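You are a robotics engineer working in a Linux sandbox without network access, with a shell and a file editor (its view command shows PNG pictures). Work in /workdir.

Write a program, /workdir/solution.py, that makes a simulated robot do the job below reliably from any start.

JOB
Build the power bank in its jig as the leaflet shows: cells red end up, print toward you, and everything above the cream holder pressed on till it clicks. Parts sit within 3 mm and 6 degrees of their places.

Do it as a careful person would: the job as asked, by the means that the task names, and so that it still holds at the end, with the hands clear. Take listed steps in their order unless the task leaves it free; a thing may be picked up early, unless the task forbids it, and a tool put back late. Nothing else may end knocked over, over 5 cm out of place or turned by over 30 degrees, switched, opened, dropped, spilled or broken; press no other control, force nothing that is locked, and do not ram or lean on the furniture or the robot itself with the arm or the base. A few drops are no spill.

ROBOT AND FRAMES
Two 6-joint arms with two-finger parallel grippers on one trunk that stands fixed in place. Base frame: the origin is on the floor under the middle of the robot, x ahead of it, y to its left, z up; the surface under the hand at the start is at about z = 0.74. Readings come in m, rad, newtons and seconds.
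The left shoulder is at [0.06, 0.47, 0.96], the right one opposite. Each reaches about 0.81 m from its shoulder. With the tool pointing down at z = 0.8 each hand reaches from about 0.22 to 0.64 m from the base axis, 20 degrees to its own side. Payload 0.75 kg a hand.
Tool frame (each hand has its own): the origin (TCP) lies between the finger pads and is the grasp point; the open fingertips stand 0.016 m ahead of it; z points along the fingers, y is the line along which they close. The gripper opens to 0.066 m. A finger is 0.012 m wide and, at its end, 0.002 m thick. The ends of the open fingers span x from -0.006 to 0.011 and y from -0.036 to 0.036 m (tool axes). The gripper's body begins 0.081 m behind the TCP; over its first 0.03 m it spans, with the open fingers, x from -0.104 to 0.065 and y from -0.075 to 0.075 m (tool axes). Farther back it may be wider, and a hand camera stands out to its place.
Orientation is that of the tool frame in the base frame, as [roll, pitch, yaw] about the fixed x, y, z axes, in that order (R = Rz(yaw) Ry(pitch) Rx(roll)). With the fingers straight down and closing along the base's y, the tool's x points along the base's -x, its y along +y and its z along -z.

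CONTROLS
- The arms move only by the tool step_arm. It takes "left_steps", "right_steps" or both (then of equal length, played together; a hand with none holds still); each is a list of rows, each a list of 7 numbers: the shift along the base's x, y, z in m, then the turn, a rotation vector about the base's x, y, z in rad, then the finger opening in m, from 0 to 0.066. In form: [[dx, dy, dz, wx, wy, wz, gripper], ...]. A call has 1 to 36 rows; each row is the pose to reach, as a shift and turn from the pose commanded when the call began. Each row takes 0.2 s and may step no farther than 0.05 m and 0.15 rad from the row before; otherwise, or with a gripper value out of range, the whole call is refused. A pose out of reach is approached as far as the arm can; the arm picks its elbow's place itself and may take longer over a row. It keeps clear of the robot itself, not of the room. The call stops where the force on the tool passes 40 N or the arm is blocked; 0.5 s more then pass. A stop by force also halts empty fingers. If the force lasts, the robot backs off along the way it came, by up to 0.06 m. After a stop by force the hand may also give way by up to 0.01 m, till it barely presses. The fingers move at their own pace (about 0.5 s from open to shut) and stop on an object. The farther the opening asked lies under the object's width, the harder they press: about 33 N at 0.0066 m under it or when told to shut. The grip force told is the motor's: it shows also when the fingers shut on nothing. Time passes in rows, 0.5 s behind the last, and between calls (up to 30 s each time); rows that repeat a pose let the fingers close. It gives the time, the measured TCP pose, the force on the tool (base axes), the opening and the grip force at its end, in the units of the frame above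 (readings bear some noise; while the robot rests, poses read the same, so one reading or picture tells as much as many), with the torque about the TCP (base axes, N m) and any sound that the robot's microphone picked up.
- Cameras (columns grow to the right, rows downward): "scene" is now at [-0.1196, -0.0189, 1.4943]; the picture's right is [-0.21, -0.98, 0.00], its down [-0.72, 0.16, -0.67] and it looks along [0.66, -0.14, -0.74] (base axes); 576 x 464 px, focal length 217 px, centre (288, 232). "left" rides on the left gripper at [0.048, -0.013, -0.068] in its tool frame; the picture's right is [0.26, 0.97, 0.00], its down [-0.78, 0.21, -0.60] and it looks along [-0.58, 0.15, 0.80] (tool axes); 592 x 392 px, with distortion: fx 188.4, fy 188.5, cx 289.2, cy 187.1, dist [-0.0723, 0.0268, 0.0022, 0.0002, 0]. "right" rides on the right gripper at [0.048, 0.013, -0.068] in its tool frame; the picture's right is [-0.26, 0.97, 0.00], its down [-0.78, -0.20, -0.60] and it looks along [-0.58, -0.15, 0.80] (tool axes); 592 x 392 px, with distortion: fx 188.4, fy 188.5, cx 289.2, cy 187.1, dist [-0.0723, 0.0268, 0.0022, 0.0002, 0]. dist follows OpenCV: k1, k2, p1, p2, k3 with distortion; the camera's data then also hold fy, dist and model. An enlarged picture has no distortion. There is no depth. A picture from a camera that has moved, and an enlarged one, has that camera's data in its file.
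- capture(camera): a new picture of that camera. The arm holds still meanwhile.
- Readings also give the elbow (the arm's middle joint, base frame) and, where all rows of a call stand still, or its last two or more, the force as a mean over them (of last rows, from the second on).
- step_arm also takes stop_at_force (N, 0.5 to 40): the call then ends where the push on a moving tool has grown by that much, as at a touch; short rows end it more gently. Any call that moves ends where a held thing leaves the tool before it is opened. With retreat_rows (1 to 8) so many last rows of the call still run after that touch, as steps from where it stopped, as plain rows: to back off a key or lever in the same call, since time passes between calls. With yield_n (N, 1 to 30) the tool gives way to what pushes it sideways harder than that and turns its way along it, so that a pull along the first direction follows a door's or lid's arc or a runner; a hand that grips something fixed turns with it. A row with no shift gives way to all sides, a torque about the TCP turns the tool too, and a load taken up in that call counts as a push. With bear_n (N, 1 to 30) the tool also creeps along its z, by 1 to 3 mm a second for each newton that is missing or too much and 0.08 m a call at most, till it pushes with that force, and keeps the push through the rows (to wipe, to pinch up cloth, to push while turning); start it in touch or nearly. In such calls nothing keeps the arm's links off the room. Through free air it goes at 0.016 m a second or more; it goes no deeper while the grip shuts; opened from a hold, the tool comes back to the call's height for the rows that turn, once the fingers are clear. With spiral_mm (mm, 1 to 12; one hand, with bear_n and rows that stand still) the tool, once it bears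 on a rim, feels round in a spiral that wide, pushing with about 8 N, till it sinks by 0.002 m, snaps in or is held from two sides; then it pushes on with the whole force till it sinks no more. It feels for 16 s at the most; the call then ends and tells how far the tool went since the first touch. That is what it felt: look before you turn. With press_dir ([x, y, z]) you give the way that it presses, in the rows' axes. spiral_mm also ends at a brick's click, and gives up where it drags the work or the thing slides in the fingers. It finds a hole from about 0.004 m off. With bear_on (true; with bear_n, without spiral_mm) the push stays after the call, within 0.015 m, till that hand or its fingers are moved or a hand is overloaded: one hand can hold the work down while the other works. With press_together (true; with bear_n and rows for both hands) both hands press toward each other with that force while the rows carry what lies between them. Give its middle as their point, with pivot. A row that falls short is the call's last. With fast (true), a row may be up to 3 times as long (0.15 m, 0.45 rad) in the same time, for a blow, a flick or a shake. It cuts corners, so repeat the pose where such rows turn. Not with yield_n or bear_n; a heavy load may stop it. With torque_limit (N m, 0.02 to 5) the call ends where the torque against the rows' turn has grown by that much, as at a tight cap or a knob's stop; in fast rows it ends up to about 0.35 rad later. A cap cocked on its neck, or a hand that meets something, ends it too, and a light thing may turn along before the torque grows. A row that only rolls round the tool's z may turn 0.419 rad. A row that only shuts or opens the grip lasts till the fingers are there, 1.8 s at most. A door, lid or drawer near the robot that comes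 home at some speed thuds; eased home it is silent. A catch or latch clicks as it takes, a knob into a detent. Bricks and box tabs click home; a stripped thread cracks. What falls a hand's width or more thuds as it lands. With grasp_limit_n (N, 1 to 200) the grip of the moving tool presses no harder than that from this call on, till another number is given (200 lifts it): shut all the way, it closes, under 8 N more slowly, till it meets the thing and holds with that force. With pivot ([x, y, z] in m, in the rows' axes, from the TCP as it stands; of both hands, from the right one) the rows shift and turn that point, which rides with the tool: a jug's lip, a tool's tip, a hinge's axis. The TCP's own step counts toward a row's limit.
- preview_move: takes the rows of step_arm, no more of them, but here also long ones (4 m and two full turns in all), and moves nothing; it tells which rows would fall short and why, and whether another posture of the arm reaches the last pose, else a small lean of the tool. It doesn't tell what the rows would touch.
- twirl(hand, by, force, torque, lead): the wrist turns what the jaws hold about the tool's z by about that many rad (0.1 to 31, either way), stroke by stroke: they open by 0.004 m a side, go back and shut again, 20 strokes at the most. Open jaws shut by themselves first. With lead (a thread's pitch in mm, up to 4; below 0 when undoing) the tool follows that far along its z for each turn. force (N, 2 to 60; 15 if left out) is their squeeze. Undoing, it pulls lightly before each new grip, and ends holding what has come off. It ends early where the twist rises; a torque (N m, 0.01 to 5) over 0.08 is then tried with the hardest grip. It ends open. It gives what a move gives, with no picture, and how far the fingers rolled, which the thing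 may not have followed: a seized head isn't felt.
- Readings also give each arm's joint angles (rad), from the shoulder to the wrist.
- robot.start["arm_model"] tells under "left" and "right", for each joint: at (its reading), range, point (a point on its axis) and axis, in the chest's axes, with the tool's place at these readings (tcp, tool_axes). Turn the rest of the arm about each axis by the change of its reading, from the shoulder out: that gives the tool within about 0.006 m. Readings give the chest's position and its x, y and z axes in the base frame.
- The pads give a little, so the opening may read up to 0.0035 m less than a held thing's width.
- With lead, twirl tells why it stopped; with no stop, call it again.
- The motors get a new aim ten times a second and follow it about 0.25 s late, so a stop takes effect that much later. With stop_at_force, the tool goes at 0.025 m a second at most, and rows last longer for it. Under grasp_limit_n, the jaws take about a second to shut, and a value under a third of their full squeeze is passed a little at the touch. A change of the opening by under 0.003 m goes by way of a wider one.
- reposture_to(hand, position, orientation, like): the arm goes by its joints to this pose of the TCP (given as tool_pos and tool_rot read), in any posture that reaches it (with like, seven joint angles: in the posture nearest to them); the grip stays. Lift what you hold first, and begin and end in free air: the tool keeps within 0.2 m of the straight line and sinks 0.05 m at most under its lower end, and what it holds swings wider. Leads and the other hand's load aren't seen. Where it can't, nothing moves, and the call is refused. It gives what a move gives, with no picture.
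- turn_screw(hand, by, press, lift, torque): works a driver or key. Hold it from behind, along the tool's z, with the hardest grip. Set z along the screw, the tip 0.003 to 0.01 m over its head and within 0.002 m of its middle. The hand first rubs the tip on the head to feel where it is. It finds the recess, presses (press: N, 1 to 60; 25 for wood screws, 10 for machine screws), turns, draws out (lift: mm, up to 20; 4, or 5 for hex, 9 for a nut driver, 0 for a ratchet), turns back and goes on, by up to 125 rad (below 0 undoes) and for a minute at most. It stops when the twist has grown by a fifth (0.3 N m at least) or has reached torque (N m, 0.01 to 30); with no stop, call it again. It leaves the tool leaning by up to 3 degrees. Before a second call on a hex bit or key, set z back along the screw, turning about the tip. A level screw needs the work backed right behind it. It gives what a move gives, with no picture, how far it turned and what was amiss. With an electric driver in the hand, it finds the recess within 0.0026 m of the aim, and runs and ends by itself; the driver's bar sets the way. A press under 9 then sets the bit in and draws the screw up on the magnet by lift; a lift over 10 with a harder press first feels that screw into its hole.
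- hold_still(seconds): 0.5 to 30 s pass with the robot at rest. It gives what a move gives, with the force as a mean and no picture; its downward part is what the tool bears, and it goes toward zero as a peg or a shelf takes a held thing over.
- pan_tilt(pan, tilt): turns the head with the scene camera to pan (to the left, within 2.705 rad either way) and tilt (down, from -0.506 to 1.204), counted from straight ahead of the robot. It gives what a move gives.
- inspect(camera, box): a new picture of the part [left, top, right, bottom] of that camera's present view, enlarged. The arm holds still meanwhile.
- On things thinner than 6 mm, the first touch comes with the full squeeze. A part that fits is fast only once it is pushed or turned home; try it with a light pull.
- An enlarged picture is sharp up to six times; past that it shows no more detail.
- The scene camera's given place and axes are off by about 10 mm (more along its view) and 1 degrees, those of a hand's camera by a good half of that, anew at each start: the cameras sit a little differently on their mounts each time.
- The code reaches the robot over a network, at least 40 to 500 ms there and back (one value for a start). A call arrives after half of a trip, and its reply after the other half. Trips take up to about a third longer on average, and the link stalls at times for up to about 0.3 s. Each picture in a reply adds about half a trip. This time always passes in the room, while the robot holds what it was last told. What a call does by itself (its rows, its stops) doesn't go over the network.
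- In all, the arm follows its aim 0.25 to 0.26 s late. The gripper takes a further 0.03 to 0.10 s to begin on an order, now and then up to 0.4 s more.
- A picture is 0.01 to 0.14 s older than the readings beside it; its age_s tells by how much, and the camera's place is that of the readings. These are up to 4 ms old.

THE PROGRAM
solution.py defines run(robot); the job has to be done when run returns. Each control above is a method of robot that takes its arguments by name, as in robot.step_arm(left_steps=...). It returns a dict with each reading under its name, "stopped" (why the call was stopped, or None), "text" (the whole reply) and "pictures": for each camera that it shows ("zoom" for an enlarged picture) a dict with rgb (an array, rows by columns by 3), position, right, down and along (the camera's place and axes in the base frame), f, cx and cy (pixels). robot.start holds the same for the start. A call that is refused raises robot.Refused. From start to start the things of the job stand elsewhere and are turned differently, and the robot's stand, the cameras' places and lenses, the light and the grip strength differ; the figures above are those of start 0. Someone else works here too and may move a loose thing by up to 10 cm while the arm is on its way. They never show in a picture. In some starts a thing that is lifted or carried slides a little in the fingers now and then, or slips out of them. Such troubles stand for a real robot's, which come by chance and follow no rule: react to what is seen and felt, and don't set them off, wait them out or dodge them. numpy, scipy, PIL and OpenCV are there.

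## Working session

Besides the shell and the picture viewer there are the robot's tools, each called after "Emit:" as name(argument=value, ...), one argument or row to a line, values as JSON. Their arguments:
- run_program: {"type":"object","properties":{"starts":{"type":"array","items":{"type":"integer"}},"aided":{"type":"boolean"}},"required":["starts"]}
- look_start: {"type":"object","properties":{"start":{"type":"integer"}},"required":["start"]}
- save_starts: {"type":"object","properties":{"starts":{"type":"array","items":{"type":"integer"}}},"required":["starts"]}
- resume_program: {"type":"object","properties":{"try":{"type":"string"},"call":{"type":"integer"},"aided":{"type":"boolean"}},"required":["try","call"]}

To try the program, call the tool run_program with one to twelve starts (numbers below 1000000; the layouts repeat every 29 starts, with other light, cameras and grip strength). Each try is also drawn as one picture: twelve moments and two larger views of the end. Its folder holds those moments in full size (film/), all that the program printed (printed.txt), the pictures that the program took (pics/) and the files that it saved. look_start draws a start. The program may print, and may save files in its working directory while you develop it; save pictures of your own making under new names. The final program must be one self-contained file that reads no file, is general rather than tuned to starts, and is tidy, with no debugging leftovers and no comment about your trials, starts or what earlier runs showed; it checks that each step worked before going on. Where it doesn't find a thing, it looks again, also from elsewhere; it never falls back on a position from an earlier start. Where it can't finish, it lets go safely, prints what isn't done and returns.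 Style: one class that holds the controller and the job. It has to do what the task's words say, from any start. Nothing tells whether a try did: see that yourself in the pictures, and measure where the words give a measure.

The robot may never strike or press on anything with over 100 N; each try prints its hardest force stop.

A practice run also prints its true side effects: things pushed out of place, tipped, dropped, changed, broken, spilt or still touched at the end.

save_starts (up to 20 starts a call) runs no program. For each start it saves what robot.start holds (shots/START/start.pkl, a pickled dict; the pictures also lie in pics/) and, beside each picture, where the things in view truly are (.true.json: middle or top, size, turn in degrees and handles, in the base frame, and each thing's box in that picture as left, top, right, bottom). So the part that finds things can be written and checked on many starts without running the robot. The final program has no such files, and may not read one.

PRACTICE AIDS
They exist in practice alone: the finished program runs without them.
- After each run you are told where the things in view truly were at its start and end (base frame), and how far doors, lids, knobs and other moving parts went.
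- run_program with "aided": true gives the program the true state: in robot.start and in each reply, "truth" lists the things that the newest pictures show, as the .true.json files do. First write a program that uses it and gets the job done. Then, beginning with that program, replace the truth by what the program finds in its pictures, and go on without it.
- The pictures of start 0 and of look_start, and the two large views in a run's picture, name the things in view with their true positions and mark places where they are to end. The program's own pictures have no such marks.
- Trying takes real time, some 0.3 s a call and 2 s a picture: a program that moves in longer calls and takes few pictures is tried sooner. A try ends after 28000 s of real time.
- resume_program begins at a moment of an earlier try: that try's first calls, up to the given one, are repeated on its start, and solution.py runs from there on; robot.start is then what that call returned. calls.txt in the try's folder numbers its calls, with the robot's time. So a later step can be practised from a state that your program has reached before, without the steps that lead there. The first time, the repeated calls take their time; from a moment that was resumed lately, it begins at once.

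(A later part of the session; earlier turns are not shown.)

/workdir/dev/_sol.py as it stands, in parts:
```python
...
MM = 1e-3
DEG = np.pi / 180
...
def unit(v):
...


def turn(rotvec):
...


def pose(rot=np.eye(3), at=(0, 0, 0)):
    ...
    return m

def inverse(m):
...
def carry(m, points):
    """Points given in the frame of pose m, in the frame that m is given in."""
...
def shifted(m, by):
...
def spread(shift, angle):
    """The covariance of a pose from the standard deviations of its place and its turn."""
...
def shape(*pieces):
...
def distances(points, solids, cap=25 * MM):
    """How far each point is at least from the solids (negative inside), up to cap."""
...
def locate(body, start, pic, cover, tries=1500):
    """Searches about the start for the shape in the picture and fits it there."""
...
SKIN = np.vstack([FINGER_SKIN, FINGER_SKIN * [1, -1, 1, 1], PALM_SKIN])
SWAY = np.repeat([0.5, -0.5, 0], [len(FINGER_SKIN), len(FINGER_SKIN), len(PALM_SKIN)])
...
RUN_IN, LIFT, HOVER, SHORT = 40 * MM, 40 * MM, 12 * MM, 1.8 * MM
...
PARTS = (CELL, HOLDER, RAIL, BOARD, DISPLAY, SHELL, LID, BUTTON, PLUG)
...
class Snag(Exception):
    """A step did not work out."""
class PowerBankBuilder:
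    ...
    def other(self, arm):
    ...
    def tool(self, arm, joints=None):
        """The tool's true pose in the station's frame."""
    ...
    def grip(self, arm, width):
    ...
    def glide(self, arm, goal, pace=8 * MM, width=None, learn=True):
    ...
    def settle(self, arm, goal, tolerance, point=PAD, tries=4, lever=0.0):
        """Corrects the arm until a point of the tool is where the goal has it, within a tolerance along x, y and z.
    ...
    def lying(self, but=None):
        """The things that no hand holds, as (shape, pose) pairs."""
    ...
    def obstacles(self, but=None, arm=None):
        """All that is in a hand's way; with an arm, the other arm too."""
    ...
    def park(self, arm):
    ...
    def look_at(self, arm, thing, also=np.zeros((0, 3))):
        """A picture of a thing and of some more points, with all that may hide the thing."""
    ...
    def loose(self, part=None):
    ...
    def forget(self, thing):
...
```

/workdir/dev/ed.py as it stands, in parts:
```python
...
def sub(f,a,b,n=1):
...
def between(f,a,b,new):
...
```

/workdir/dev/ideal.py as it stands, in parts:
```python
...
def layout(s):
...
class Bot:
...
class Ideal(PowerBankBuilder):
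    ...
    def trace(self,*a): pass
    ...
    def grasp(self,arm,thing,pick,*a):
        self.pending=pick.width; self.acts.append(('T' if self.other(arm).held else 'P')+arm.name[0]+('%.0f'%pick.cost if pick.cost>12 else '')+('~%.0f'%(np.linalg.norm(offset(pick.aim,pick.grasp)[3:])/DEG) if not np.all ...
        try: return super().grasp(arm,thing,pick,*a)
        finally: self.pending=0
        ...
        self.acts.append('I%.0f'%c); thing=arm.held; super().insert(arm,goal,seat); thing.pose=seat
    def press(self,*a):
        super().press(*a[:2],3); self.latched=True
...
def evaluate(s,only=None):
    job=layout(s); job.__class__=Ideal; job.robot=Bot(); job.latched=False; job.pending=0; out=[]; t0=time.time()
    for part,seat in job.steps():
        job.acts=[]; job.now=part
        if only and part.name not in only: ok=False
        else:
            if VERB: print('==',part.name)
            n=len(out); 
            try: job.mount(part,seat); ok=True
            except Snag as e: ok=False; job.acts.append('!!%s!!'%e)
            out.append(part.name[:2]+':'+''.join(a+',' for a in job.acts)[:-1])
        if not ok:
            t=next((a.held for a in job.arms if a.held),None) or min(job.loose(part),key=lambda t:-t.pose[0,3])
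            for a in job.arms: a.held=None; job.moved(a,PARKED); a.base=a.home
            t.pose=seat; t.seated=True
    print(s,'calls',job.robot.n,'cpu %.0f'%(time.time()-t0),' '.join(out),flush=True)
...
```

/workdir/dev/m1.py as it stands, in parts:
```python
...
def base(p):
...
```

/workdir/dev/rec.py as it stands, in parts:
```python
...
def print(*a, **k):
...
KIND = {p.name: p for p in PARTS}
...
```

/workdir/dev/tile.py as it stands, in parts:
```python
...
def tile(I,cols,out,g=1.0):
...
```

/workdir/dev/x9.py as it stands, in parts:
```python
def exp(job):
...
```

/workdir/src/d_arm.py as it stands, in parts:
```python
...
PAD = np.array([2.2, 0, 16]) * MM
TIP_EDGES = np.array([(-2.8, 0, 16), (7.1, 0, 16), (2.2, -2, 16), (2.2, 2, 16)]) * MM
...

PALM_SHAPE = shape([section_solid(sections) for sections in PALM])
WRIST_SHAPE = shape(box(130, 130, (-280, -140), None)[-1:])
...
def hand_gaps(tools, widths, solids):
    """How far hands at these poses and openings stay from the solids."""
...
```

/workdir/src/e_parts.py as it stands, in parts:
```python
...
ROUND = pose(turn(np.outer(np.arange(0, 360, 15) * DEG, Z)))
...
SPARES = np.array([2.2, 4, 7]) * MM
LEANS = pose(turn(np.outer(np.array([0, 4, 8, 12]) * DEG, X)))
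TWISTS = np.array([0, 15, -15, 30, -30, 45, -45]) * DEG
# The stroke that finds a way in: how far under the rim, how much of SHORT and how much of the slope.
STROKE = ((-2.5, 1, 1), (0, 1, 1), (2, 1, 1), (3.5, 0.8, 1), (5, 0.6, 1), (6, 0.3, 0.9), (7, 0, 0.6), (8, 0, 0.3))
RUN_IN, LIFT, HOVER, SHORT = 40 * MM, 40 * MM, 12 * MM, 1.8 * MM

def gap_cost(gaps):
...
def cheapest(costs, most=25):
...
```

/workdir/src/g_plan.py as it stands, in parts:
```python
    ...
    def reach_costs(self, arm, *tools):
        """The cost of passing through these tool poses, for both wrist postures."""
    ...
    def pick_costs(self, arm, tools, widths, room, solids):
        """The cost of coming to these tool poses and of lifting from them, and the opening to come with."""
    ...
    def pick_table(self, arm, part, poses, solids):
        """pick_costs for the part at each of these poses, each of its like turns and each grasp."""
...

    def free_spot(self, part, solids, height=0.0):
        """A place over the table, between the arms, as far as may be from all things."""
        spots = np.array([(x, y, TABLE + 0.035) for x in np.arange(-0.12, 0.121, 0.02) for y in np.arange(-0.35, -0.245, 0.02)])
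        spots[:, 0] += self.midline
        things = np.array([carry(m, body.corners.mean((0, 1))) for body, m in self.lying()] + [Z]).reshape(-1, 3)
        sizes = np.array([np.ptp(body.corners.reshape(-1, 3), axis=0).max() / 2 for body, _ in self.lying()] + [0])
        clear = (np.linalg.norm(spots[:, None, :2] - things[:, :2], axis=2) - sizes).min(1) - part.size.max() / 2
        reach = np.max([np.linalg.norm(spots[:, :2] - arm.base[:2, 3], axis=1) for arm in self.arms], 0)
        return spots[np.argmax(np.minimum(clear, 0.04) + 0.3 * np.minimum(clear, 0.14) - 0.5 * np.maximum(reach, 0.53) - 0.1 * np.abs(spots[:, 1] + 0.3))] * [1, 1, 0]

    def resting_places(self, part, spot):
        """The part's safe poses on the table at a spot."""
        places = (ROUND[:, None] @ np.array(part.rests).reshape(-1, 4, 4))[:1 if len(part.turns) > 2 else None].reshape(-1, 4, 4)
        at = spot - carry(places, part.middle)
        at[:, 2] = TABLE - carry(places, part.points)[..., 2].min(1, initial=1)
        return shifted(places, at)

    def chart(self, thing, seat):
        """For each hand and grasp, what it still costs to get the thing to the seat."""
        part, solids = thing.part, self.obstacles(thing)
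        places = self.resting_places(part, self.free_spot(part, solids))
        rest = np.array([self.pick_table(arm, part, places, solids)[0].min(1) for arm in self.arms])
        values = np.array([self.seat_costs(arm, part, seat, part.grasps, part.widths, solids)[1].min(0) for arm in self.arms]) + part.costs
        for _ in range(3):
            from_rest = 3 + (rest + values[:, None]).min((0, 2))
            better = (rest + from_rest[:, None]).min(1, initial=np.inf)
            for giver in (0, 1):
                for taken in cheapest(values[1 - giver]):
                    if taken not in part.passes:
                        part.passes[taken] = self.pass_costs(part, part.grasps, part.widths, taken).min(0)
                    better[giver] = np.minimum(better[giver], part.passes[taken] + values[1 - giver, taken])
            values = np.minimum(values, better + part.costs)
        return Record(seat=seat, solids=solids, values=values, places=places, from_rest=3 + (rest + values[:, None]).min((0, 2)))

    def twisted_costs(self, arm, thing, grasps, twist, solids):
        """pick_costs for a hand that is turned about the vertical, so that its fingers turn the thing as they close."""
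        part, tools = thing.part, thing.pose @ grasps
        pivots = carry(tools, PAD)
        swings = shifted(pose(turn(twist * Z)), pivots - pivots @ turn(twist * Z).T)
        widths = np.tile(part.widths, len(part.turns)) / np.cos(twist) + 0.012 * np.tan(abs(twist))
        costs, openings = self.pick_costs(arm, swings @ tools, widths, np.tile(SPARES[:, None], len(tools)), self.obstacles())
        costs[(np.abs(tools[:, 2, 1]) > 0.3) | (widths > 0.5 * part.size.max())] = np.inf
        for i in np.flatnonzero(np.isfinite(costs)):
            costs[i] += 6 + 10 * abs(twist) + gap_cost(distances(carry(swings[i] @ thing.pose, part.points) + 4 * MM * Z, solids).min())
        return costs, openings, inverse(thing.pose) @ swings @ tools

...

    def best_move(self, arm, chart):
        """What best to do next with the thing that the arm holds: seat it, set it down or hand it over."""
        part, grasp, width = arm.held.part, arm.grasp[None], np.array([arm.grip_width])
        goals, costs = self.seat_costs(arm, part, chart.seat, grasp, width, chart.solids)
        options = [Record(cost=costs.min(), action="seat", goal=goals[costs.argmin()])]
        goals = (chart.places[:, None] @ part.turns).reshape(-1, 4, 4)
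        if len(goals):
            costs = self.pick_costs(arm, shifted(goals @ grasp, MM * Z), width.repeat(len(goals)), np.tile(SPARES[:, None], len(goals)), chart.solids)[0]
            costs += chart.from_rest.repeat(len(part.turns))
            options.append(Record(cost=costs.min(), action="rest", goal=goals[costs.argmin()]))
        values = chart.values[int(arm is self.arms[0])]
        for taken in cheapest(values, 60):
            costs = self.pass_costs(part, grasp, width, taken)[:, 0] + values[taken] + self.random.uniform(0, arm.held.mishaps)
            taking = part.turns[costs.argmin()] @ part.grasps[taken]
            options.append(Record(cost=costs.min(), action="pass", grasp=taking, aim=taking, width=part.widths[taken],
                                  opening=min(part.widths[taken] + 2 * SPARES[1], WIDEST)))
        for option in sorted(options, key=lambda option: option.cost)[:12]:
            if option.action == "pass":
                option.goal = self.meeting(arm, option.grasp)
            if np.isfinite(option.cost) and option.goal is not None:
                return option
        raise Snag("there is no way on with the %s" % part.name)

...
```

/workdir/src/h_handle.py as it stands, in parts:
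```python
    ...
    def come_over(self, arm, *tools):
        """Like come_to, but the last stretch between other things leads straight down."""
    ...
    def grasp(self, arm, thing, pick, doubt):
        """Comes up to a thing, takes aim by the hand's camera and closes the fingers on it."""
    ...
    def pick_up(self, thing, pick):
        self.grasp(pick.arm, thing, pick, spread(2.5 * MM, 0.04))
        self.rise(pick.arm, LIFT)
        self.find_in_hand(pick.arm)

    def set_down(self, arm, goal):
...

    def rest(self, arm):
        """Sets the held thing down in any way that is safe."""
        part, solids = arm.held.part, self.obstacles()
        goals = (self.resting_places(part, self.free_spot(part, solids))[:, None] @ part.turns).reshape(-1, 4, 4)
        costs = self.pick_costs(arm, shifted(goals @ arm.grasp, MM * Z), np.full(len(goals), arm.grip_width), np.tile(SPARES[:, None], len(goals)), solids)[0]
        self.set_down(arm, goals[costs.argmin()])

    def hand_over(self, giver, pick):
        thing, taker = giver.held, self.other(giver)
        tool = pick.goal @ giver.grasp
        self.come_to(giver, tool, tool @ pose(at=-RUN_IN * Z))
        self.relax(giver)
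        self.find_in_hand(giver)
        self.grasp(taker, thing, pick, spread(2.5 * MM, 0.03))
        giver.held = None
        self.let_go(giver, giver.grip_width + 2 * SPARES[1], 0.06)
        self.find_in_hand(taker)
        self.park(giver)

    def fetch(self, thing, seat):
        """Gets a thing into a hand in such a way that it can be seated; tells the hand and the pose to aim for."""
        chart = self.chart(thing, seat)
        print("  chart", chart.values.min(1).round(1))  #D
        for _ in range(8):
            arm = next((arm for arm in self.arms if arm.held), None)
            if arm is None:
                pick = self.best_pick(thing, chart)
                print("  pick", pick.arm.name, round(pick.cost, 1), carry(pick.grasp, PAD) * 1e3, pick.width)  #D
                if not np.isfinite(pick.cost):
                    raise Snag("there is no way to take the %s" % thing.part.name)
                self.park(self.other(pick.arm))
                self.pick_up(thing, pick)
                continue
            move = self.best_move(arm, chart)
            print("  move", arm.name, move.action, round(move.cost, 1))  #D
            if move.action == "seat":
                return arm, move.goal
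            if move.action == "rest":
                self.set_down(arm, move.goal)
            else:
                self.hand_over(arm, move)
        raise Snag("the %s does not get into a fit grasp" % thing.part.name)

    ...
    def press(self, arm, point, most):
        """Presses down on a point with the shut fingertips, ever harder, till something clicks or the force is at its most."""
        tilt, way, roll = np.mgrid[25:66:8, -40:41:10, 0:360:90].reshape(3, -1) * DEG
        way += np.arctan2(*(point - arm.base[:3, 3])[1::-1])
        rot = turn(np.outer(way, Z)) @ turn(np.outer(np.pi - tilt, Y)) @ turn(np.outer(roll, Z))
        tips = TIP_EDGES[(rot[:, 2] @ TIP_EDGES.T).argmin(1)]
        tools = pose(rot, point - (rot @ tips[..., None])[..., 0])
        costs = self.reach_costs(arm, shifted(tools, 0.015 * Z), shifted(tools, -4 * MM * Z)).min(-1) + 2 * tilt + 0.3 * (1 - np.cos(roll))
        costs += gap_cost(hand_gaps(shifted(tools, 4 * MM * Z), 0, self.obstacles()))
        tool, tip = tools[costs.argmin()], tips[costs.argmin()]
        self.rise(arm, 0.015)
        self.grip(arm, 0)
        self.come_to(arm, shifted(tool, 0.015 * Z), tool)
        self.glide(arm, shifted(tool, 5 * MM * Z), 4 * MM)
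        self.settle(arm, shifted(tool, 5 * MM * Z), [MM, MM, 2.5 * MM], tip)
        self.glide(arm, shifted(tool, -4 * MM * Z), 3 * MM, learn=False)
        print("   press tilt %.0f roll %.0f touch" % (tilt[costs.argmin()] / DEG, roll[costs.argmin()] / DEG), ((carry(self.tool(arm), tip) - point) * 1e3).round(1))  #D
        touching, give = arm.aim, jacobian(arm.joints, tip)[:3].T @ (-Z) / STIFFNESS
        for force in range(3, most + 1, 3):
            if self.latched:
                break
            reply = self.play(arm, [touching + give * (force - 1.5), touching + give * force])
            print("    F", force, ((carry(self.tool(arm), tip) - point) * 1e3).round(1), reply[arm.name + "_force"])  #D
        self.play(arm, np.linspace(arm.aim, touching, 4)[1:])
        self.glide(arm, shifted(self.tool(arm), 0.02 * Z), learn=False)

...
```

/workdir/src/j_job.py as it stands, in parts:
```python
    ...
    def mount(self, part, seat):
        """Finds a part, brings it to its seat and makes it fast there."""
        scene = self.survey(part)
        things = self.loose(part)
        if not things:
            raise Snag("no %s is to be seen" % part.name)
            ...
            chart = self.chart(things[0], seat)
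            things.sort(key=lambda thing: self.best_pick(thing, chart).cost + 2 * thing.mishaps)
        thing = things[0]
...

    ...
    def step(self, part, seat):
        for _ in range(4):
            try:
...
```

View /workdir/pics/a.png

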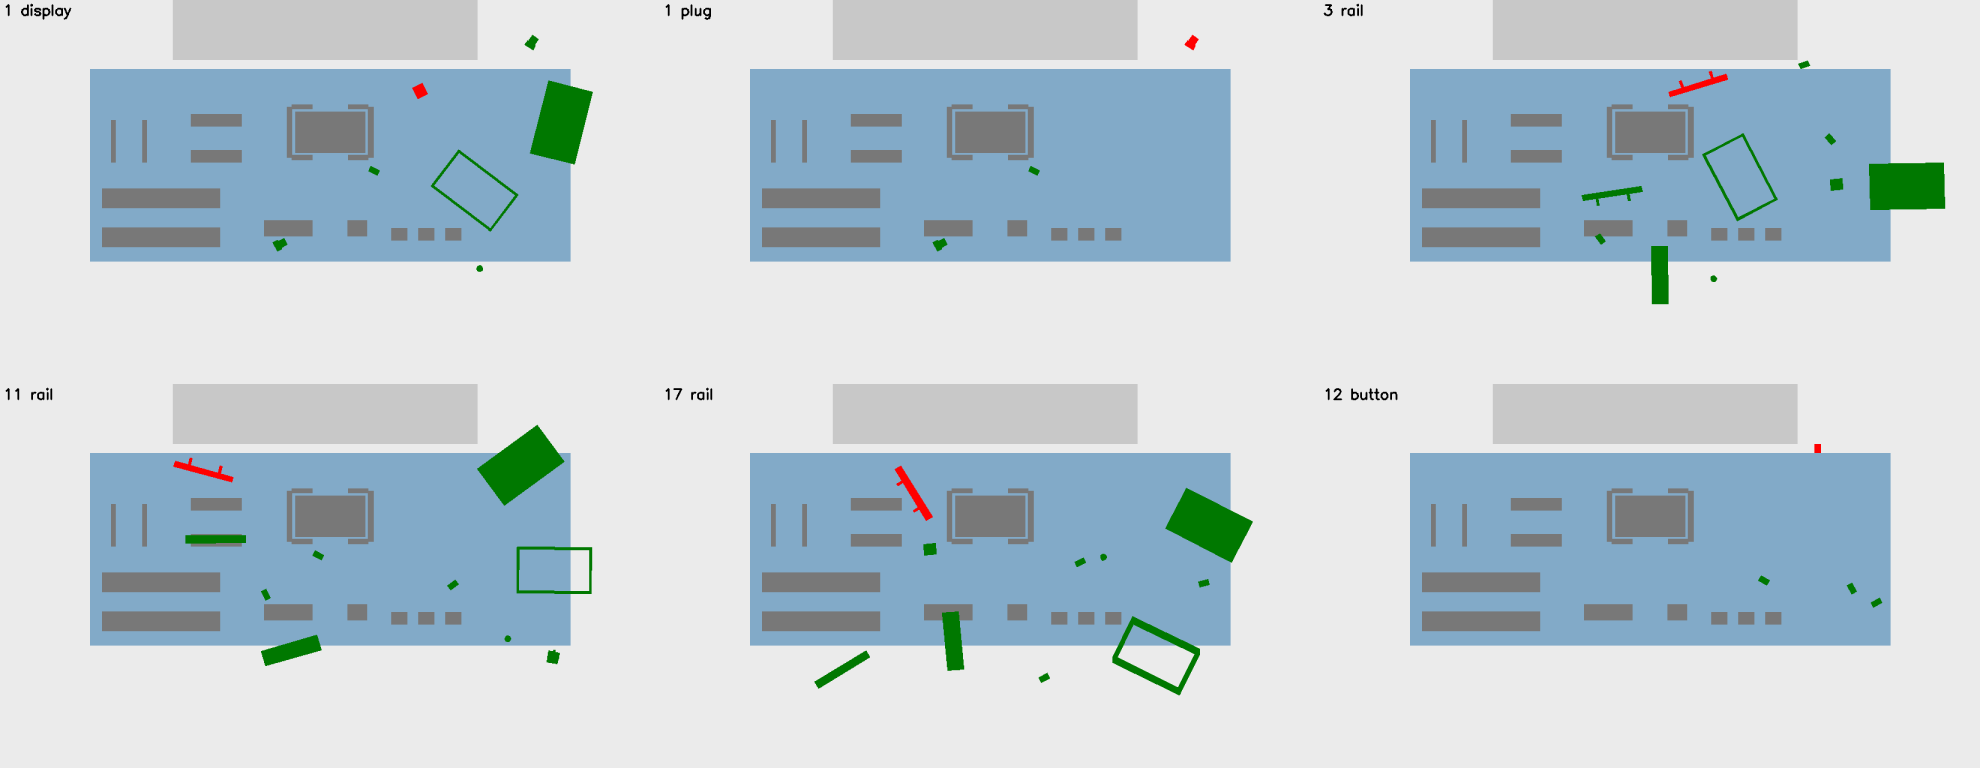

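```bash
cd /workdir/dev; cat > /tmp/e.py <<'EOF'
from ed import *
sub('e_parts.py','TWISTS = np.array([0, 15, -15, 30, -30, 45, -45]) * DEG','''# Where a grasp does not fit as it is, it may be taken higher, or turned about the vertical: rise, twist and cost.
EASINGS = [(rise * MM, twist * DEG, 2 * rise + (twist != 0) * 6 + abs(twist) / 6) for twist in (0, 15, -15, 30, -30, 45, -45) for rise in (0, 1.5, 3)]''')
between('g_plan.py','    def twisted_costs(','    def best_move(','''    def eased_costs(self, arm, thing, grasps, rise, twist):
        """pick_costs for a hand that is raised, and turned so that its fingers turn the thing as they close; with its poses."""
        part, tools, solids = thing.part, shifted(thing.pose @ grasps, rise * Z), self.obstacles(thing)
        widths, room = np.tile(part.widths, len(part.turns)), np.tile(part.room, len(part.turns))
        pivots = carry(tools, PAD)
        swings = shifted(pose(turn(twist * Z)), pivots - pivots @ turn(twist * Z).T)
        if twist:
            widths = widths / np.cos(twist) + 0.012 * np.tan(abs(twist))
            costs, openings = self.pick_costs(arm, swings @ tools, widths, np.tile(SPARES[:, None], len(tools)), self.obstacles())
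            costs[widths > 0.5 * part.size.max()] = np.inf
            for i in np.flatnonzero(np.isfinite(costs)):
                costs[i] += gap_cost(distances(carry(swings[i] @ thing.pose, part.points) + 4 * MM * Z, solids).min())
        else:
            costs, openings = self.pick_costs(arm, tools, widths, room, solids)
        costs[(np.abs(tools[:, 2, 1]) > 0.3) & bool(rise or twist)] = np.inf
        return costs, openings, inverse(thing.pose) @ tools, inverse(thing.pose) @ swings @ tools

    def best_pick(self, thing, values):
        """The cheapest way to take up a thing that lies somewhere, given what each hand and grasp still cost after it."""
        part, best = thing.part, Record(cost=np.inf)
        grasps = (part.turns[:, None] @ part.grasps).reshape(-1, 4, 4)
        for rise, twist, cost in EASINGS:
            for arm, value in zip(self.arms, values):
                if best.cost > value.min() + cost + 1 and not (twist and part.turns is ROUND):
                    costs, openings, held, aims = self.eased_costs(arm, thing, grasps, rise, twist)
                    costs += cost + np.tile(value, len(part.turns)) + self.random.uniform(0, thing.mishaps, costs.shape)
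                    i = costs.argmin()
                    if costs[i] < best.cost:
                        best = Record(cost=costs[i], arm=arm, grasp=held[i], aim=aims[i], width=part.widths[i % len(part.widths)], opening=openings[i])
        return best

    def best_rake(self, thing):
        """The hand and the first and last tool poses of a stroke in which the shut fingertips draw a thing nearer."""
        part, solids, best = thing.part, self.obstacles(thing), Record(cost=np.inf)
        points = carry(thing.pose, part.points)
        along, tilt, way, roll, length = np.mgrid[-0.4:0.41:0.2, 25:56:5, -30:31:15, 0:181:180, 0.03:0.091:0.02].reshape(5, -1)
        for arm in self.arms:
            hooks = carry(thing.pose, part.middle + np.outer(along, X) * part.size[0] * (part.size[0] > 0.05))
            way_out = np.arctan2(*(hooks - arm.base[:3, 3]).T[1::-1]) + way * DEG
            ahead = turn(np.outer(way_out, Z))[..., 0]
            starts = hooks + 0.02 * ahead
            ends = starts - (length[:, None] + 0.01) * ahead
            starts[:, 2] = ends[:, 2] = points[:, 2].min() + 4 * MM
            first, last = (fingertip_poses(spots, way_out, tilt * DEG, roll * DEG)[0] for spots in (starts, ends))
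            costs = self.reach_costs(arm, shifted(first, 0.025 * Z), first, last).min(-1) + 0.1 * tilt + 0.02 * np.abs(way) - 100 * length - 5 * np.abs(along)
            for i in cheapest(costs, 200):
                gap = hand_gaps(shifted(first[i], np.linspace(0, ends[i] - starts[i], 6)), 0, solids).min()
                follow = np.exp(-np.linalg.norm(points - hooks[i], axis=1) ** 2 / 0.06 ** 2)[:, None] * length[i] * -ahead[i]
                costs[i] += gap_cost(gap) + gap_cost(min(distances(points + share * follow + 4 * MM * Z, solids).min() for share in (0.5, 1)))
                if costs[i] < best.cost:
                    best = Record(cost=costs[i], arm=arm, first=first[i], last=last[i])
        return best

''')
sub('d_arm.py','PALM_SHAPE = shape(','''def fingertip_poses(points, way, tilt, roll):
    """Tool poses that lean by tilt toward a bearing, with the shut fingers' lowest edge at the points; and that edge."""
    rot = turn(np.outer(way, Z)) @ turn(np.outer(np.pi - tilt, Y)) @ turn(np.outer(roll, Z))
    tips = TIP_EDGES[(rot[:, 2] @ TIP_EDGES.T).argmin(1)]
    return pose(rot, points - (rot @ tips[..., None])[..., 0]), tips


PALM_SHAPE = shape(''')
between('h_handle.py','        way += np.arctan2(','        costs = self.reach_costs(arm, shifted(tools, 0.015','''        tools, tips = fingertip_poses(point, way + np.arctan2(*(point - arm.base[:3, 3])[1::-1]), tilt, roll)
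''')
between('g_plan.py','    def free_spot(','    def resting_places(','''    def free_spot(self, part, arm=None):
        """A place on the table as far as may be from all things: between the arms, or out of the way before one of them."""
        spots = np.array([(x, y, 0) for x in np.arange(-0.12, 0.121, 0.02) for y in np.arange(-0.35, -0.245, 0.02)])
        spots[:, 0] += 0.3 * self.midline + 0.7 * arm.base[0, 3] if arm else self.midline
        things = np.array([carry(m, body.middle) for body, m in self.lying()] + [Z + Y])
        sizes = np.array([body.size.max() / 2 for body, _ in self.lying()] + [0])
        clear = (np.linalg.norm(spots[:, None, :2] - things[:, :2], axis=2) - sizes).min(1) - part.size.max() / 2
        reach = np.max([np.linalg.norm(spots[:, :2] - each.base[:2, 3], axis=1) for each in ([arm] if arm else self.arms)], 0)
        return spots[np.argmax(np.minimum(clear, 0.04) + 0.3 * np.minimum(clear, 0.14) - 0.5 * np.maximum(reach, 0.53) - 0.1 * np.abs(spots[:, 1] + 0.3))]

''')
sub('g_plan.py','self.free_spot(part, solids)','self.free_spot(part)',0)
between('h_handle.py','    def rest(','    def hand_over(','''    def rest(self, arm, aside=False):
        """Sets the held thing down in any way that is safe."""
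        part = arm.held.part
        goals = (self.resting_places(part, self.free_spot(part, arm if aside else None))[:, None] @ part.turns).reshape(-1, 4, 4)
        costs = self.pick_costs(arm, shifted(goals @ arm.grasp, MM * Z), np.full(len(goals), arm.grip_width), np.tile(SPARES[:, None], len(goals)), self.obstacles())[0]
        self.set_down(arm, goals[costs.argmin()])

    def rake(self, thing, stroke):
        """Draws a thing nearer with the shut fingertips."""
        arm = stroke.arm
        self.park(self.other(arm))
        self.grip(arm, 0)
        self.come_over(arm, shifted(stroke.first, 0.025 * Z), stroke.first)
        found = locate(thing.part.shape, thing.pose, self.look_at(arm, thing), spread(2.5 * MM, 0.03))
        step = carry(found.pose, thing.part.middle) - carry(thing.pose, thing.part.middle)
        self.trace("rake", found, thing.pose)  #D
        self.forget(thing)
        self.glide(arm, shifted(stroke.first, step), 4 * MM)
        self.settle(arm, shifted(stroke.first, step), 1.5 * MM)
        self.glide(arm, shifted(stroke.last, step), 4 * MM, learn=False)
        self.glide(arm, shifted(self.tool(arm), 0.04 * Z))

    def make_way(self, thing, seat, cost):
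        """Sets aside a loose thing that makes another one hard to take or to seat; tells whether there was one."""
        ends = np.array([thing.pose[:3, 3], seat[:3, 3]])
        reaches = [(np.linalg.norm(each.pose[:3, 3] - ends, axis=1).min() - 2 * each.part.size.max(), each) for each in self.loose() if each is not thing]
        for _, blocker in sorted((pair for pair in reaches if pair[0] < 0.04), key=lambda pair: pair[0])[:4]:
            self.forget(blocker)
            eased = self.best_pick(thing, self.chart(thing, seat).values).cost
            self.things.append(blocker)
            if eased < cost - 10:
                part, solids = blocker.part, self.obstacles(blocker)
                values = [self.pick_table(arm, part, self.resting_places(part, self.free_spot(part, arm)), solids)[0].min((0, 1)) for arm in self.arms]
                pick = self.best_pick(blocker, values + part.costs)
                print("  blocker", part.name, "%.1f -> %.1f, %.1f" % (cost, eased, pick.cost))  #D
                if pick.cost < cost - eased:
                    self.pick_up(blocker, pick)
                    self.rest(pick.arm, aside=True)
                    return True
        return False

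''')
sub('h_handle.py','''        self.grasp(pick.arm, thing, pick, spread(2.5 * MM, 0.04))
''','''        self.park(self.other(pick.arm))
        self.grasp(pick.arm, thing, pick, spread(2.5 * MM, 0.04))
''')
between('h_handle.py','                pick = self.best_pick(thing, chart)','            move = self.best_move','''                pick = self.best_pick(thing, chart.values)
                print("  pick", round(pick.cost, 1), *([pick.arm.name, carry(pick.grasp, PAD) * 1e3, pick.width] if pick.cost < 1e9 else []))  #D
                if pick.cost > AWKWARD and self.make_way(thing, seat, pick.cost):
                    chart = self.chart(thing, seat)
                    continue
                stroke = self.best_rake(thing) if pick.cost > chart.values.min() + AWKWARD else Record(cost=np.inf)
                if stroke.cost < pick.cost - AWKWARD:
                    self.rake(thing, stroke)
                    raise Snag("the %s lay too far off and has been drawn nearer" % thing.part.name)
                if not np.isfinite(pick.cost):
                    raise Snag("there is no way to take the %s" % thing.part.name)
                self.pick_up(thing, pick)
                continue
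''')
sub('e_parts.py','RUN_IN, LIFT,','AWKWARD = 24\nRUN_IN, LIFT,')
sub('j_job.py','self.best_pick(thing, chart).cost','self.best_pick(thing, chart.values).cost')
sub('j_job.py','for _ in range(4):','for _ in range(6):')
EOF
./py /tmp/e.py; python3 - <<'EOF'
s=open('/workdir/dev/ideal.py').read()
s=s.replace("    def press(self,*a):","""    def rake(self,thing,stroke):
        self.acts.append('RAKE%s%.0f'%(stroke.arm.name[0],stroke.cost)); super().rake(thing,stroke)
        a,b=carry(stroke.first,PAD),carry(stroke.last,PAD); c=carry(thing.pose,thing.part.middle); d=(b-a)*(1-.015/np.linalg.norm(b-a)); h=a+.015*unit(b-a)
        if thing.part.size[0]>.05 and np.linalg.norm((h-c)[:2])>.015:
            tail=c-unit((h-c)*[1,1,0])*.03; ang=np.arctan2(*(h+d-tail)[1::-1])-np.arctan2(*(h-tail)[1::-1]); R=turn(Z*ang)
            thing.pose=shifted(pose(R,h-R@h),d)@thing.pose
        else: thing.pose=shifted(thing.pose,d)
        self.things.append(thing)
    def press(self,*a):""")
s=s.replace("""            try: job.mount(part,seat); ok=True
            except Snag as e: ok=False; job.acts.append('!!%s!!'%e)
""","""            for _ in range(3):
                try: job.mount(part,seat); ok=True; break
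                except Snag as e:
                    ok=False
                    if 'drawn' not in str(e): job.acts.append('!!%s!!'%e); break
""")
s=s.replace("('T' if self.other(arm).held else 'P')+arm.name[0]","('T' if self.other(arm).held else 'P')+arm.name[0]+('' if thing.part is self.now else '('+thing.part.name+')')")
open('/workdir/dev/ideal.py','w').write(s)
EOF
export OMP_NUM_THREADS=1; N="holder rail board display shell lid button plug"; (python3 ideal.py $N 1 3 9 0 > /tmp/i1.txt 2>&1 &  sleep 3; python3 ideal.py $N 11 12 13 17 > /tmp/i2.txt 2>&1; wait); cat /tmp/i1.txt /tmp/i2.txt
```

```text
1 calls 545 cpu 83 ho:Pl,R,Pr,I1 ra:Pl12,Tr12,I7 ra:Pr16,Tl,Tr,I2 bo:Pr,Tl,Tr,I1 di:Pr(shell),R(shell),Pr13,I10 sh:Pr,I2 li:Pr,I3 bu:Pr,I6 pl:Pr,Tl,Tr,I3 pl:Pl14,R,Pr,I2 pl:!!there is no way to take the plug!!
3 calls 564 cpu 93 ho:Pl,R,Pr,I1 ra:Pl24,Tr16,I11 ra:!!there is no way to take the rail!! bo:Pr,Tl,Tr,I1 di:Pr19,Tl19,Tr15,I11 sh:Pr,R,Pr,I2 li:Pr,I5 bu:Pr,I6 pl:Pr13,Tl13,Tr,I3 pl:Pr,I4 pl:Pr21,Tl20,Tr16,I11
9 calls 465 cpu 54 ho:Pl13,I12 ra:Pl22,Tr21,!!there is no free way for the right arm!! ra:Pl12,Tr,!!there is no free way for the right arm!! bo:Pl,Tr,Tl,I1 di:!!there is no way to take the display!! sh:Pr,R,Pl,I3 li:RAKEr-8,!!there is no way to take the lid!! bu:Pr,I8 pl:Pl13,Tr13,Tl,I3 pl:Pr16,R,Pl,I5 pl:Pr28,R,Pl18,I12
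0 calls 611 cpu 58 ho:Pl,R,Pr,I1 ra:Pl15,Tr14,I9 ra:Pl21~30,Tr,I2 bo:Pr,Tl,Tr,I1 di:Pr19,Tl19,Tr15,I11 sh:Pr,R,Pr,I2 li:Pr,I3 bu:Pr,I6 pl:Pr13,Tl13,Tr,I3 pl:Pr,I5 pl:RAKEl-7,Pr21,Tl21,Tr16,I11
11 calls 644 cpu 91 ho:Pl,R,Pr,I2 ra:Pl17,Tr15,I10 ra:Pl39~45,Tr,I2 bo:Pr,Tl,Tr,I2 di:Pr19,Tl19,Tr15,I11 sh:Pr,I4 li:Pr15,R,Pr,R,Pr,I7 bu:Pr,I7 pl:Pr17,Tl17,Tr13,I7 pl:Pr,Tl,Tr,I2 pl:Pr22,Tl21,Tr17,I11
12 calls 511 cpu 54 ho:Pl,R,Pr,I4 ra:Pl14,Tr13,I9 ra:Pl,Tr,I2 bo:Pr,I1 di:Pr21,Tl20,Tr15,I11 sh:Pr,I2 li:Pr,R,Pr,I5 bu:!!there is no way to take the button!! pl:Pr,I10 pl:Pr,I4 pl:Pr20,Tl20,Tr16,I11
13 calls 588 cpu 56 ho:Pl21,Tr20,I16 ra:Pr18,Tl16,Tr13,I8 ra:Pl12,Tr,I2 bo:Pl12,R,Pr,Tl,Tr,I1 di:Pr14,I11 sh:Pr,I2 li:Pr,I5 bu:Pr,I6 pl:Pr13,Tl13,Tr,I3 pl:Pr,I6 pl:Pr20,Tl20,Tr16,I11
17 calls 583 cpu 62 ho:Pl,R,Pr,I1 ra:Pl,Tr,I6 ra:RAKEl15,Pl18,Tr,I2 bo:Pr,Tl,Tr,I1 di:Pl20,R,Pr,R,Pr,I8 sh:Pr,I1 li:Pr,R,Pr,I2 bu:Pr,I6 pl:Pr,Tl,Tr,I3 pl:Pr,I5 pl:Pr19,I16
```

```bash
cd /workdir/dev; cat > /tmp/s2.py <<'EOF'
import sys; sys.argv=sys.argv[:1]
from ideal import *
def setup(s,name):
    job=layout(s); job.__class__=Ideal; job.robot=Bot(); part=KIND[name]; names=[p.name for p in PARTS]
    for p in PARTS[:names.index(name)]:
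        for t,seat in zip(job.loose(p),p.seats): t.pose=seat; t.seated=True
    return job,part
for s,name,xy in ((1,'plug',(342,158)),(3,'rail',(75,93)),(12,'button',(279,119)),(9,'display',(-172,83)),(9,'lid',None)):
    job,part=setup(s,name); t=min(job.loose(part),key=lambda t:np.linalg.norm(t.pose[:2,3]*1e3-(xy or 0)))
    print(s,name,t.pose[:3,3]*1e3,t.pose[:3,0],t.pose[:3,2],'low',carry(t.pose,part.points)[:,2].min()*1e3,[a.base[:3,3] for a in job.arms])
    ch=job.chart(t,part.seats[0]); print('  chart',ch.values.min(1),np.isfinite(ch.values).sum(1),'pick',job.best_pick(t,ch.values).cost,'raw',job.best_pick(t,0*np.nan_to_num(ch.values,posinf=0)).cost,'rake',job.best_rake(t).cost)
    for arm in job.arms:
        tools=(t.pose@part.turns[:,None]@part.grasps).reshape(-1,4,4); w=np.tile(part.widths,len(part.turns))
        r=job.reach_costs(arm,tools@pose(at=-RUN_IN*Z),tools,shifted(tools,LIFT*Z)).min(-1); ok=np.isfinite(r)
        if ok.any():
            sol=job.obstacles(t); local=SKIN[:,:3]+np.multiply.outer(np.multiply.outer(w[ok]+4.4*MM,SWAY),Y); P=carry(tools[ok],local); d=distances(P,sol)-SKIN[:,3]
            for i in np.argsort(-d.min(1))[:4]: print('    ',arm.name,'reach %.1f'%r[ok][i],'gap %.1f'%(d[i].min()*1e3),'at',P[i,d[i].argmin()]*1e3,'skin',SKIN[d[i].argmin()]*1e3,'z',tools[ok][i,:3,2],'y',tools[ok][i,:3,1])
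EOF
./py /tmp/s2.py
```

```text
1 plug [342.55 158.24  -4.69] [ 0.84 -0.55 -0.02] [-0.54 -0.84  0.06] low -8.639076595417805 [array([ 0.4 , -0.56,  0.21]), array([-0.53, -0.56,  0.21])]
  chart [3.21 7.88] [156 136] pick inf raw inf rake inf
3 rail [75.47 93.26  6.45] [ 0.96  0.29 -0.01] [ 0.29 -0.96 -0.04] low -0.910082446778369 [array([ 0.4 , -0.57,  0.21]), array([-0.53, -0.57,  0.21])]
  chart [12.54 15.55] [287 267] pick inf raw inf rake inf
12 button [279.12 119.26  -2.42] [1.   0.   0.06] [ 0.   -1.   -0.04] low -7.811624981785969 [array([ 0.41, -0.57,  0.21]), array([-0.53, -0.56,  0.21])]
  chart [6.51 9.8 ] [38 38] pick inf raw 15.290450641437042 rake inf
     right reach 0.8 gap -1.3 at [294.48 102.88  -0.89] skin [ 9.43 -7.36  3.81  0.49] z [-0.18  0.53 -0.83] y [-0.98 -0.01  0.2 ]
     right reach 1.7 gap -1.7 at [246.69 119.25 105.28] skin [ 65.   -26.   -76.     3.45] z [ 0.05  0.53 -0.84] y [1.   0.   0.06]
     right reach 0.4 gap -2.3 at [264.52 101.86  -1.88] skin [9.43 7.36 3.81 0.49] z [ 0.04  0.73 -0.68] y [-1.   -0.   -0.06]
     right reach 0.6 gap -2.4 at [294.28 101.12  -1.99] skin [-7.11  7.36  3.81  0.49] z [-0.18  0.53 -0.83] y [ 0.98  0.01 -0.2 ]
9 display [-172.13   82.51   -0.15] [-1.    0.06 -0.01] [-0.01  0.01  1.  ] low -0.23252783103329688 [array([ 0.51, -0.55,  0.21]), array([-0.44, -0.57,  0.21])]
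  chart [inf inf] [0 0] pick inf raw 0.3677846036083111 rake 14.131567003335604
     left reach 0.4 gap 10.3 at [-186.42   83.41   10.19] skin [ 7.1  2.  16.   0. ] z [ 0.05  0.7  -0.71] y [-1.    0.06 -0.01]
     left reach 0.3 gap 8.4 at [-186.59   79.93    8.25] skin [ 7.1  2.  16.   0. ] z [ 0.05  0.7  -0.71] y [-1.    0.06 -0.01]
     left reach 0.3 gap 4.0 at [-205.5   -62.27    9.17] skin [-104.    -25.    -85.      5.25] z [ 0.05  0.7  -0.71] y [ 1.   -0.06  0.01]
     left reach 0.3 gap 3.5 at [-205.32  -58.72   11.18] skin [-104.    -25.    -85.      5.25] z [ 0.05  0.7  -0.71] y [ 1.   -0.06  0.01]
9 lid [434.43 -72.5   -2.48] [-0.23  0.97  0.02] [0.1 0.  1. ] low -6.94845821766383 [array([ 0.51, -0.55,  0.21]), array([-0.44, -0.57,  0.21])]
  chart [  inf 12.14] [0 2] pick inf raw 0.11386095171900608 rake -7.614895815495911
     right reach 0.1 gap 14.7 at [412.86 -47.38  14.61] skin [ 4.62 -0.   16.    0.  ] z [-0.1 -0.  -1. ] y [ 0.23 -0.97 -0.02]
     right reach 0.1 gap 14.7 at [412.96 -47.36  14.6 ] skin [-0.33  0.   16.    0.  ] z [-0.1 -0.  -1. ] y [-0.23  0.97  0.02]
     right reach 0.1 gap 14.4 at [406.75 -65.87  14.28] skin [ 7.1  0.  16.   0. ] z [-0.1 -0.  -1. ] y [-0.97 -0.23  0.1 ]
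     right reach 0.3 gap 14.4 at [406.77 -65.96  14.28] skin [-2.8 -0.  16.   0. ] z [-0.1 -0.  -1. ] y [ 0.97  0.23 -0.1 ]
```

```bash
cd /workdir; wc -l src/*.py; ls dev
```

```text
    82 src/a_pose.py
   201 src/b_shapes.py
     9 src/build.py
   195 src/c_vision.py
   171 src/c_zcolour.py
   127 src/d_arm.py
   143 src/e_parts.py
   368 src/f_job.py
   186 src/g_plan.py
   325 src/h_handle.py
   177 src/i_survey.py
    56 src/j_job.py
  2040 total
_sol.py
an.py
an2.py
an3.py
base_ps.pkl
cal.pkl
cmp.py
col1.py
colours1.pkl
crop.py
d1.py
d2.py
d3.py
e1.py
e2.py
e3.py
ed.py
ev.py
f1.py
f2.py
geo.py
go.sh
hand0.py
ideal.py
kin.py
lk.py
m1.py
m2.py
m3.py
m4.py
m5.py
m6.py
m7.py
m8.py
met.py
old
p1.py
p2.py
per1.py
pm.py
py
q.py
rec.py
sh1.py
sol.py
station.py
station_P.pkl
sv.py
t2.py
t3.py
t4.py
t5.py
t6.py
t7.py
t8.py
tile.py
util.py
vw.py
x1.py
x10.py
x2.py
x3.py
x4.py
x5.py
x6.py
x7.py
x8.py
x9.py
```

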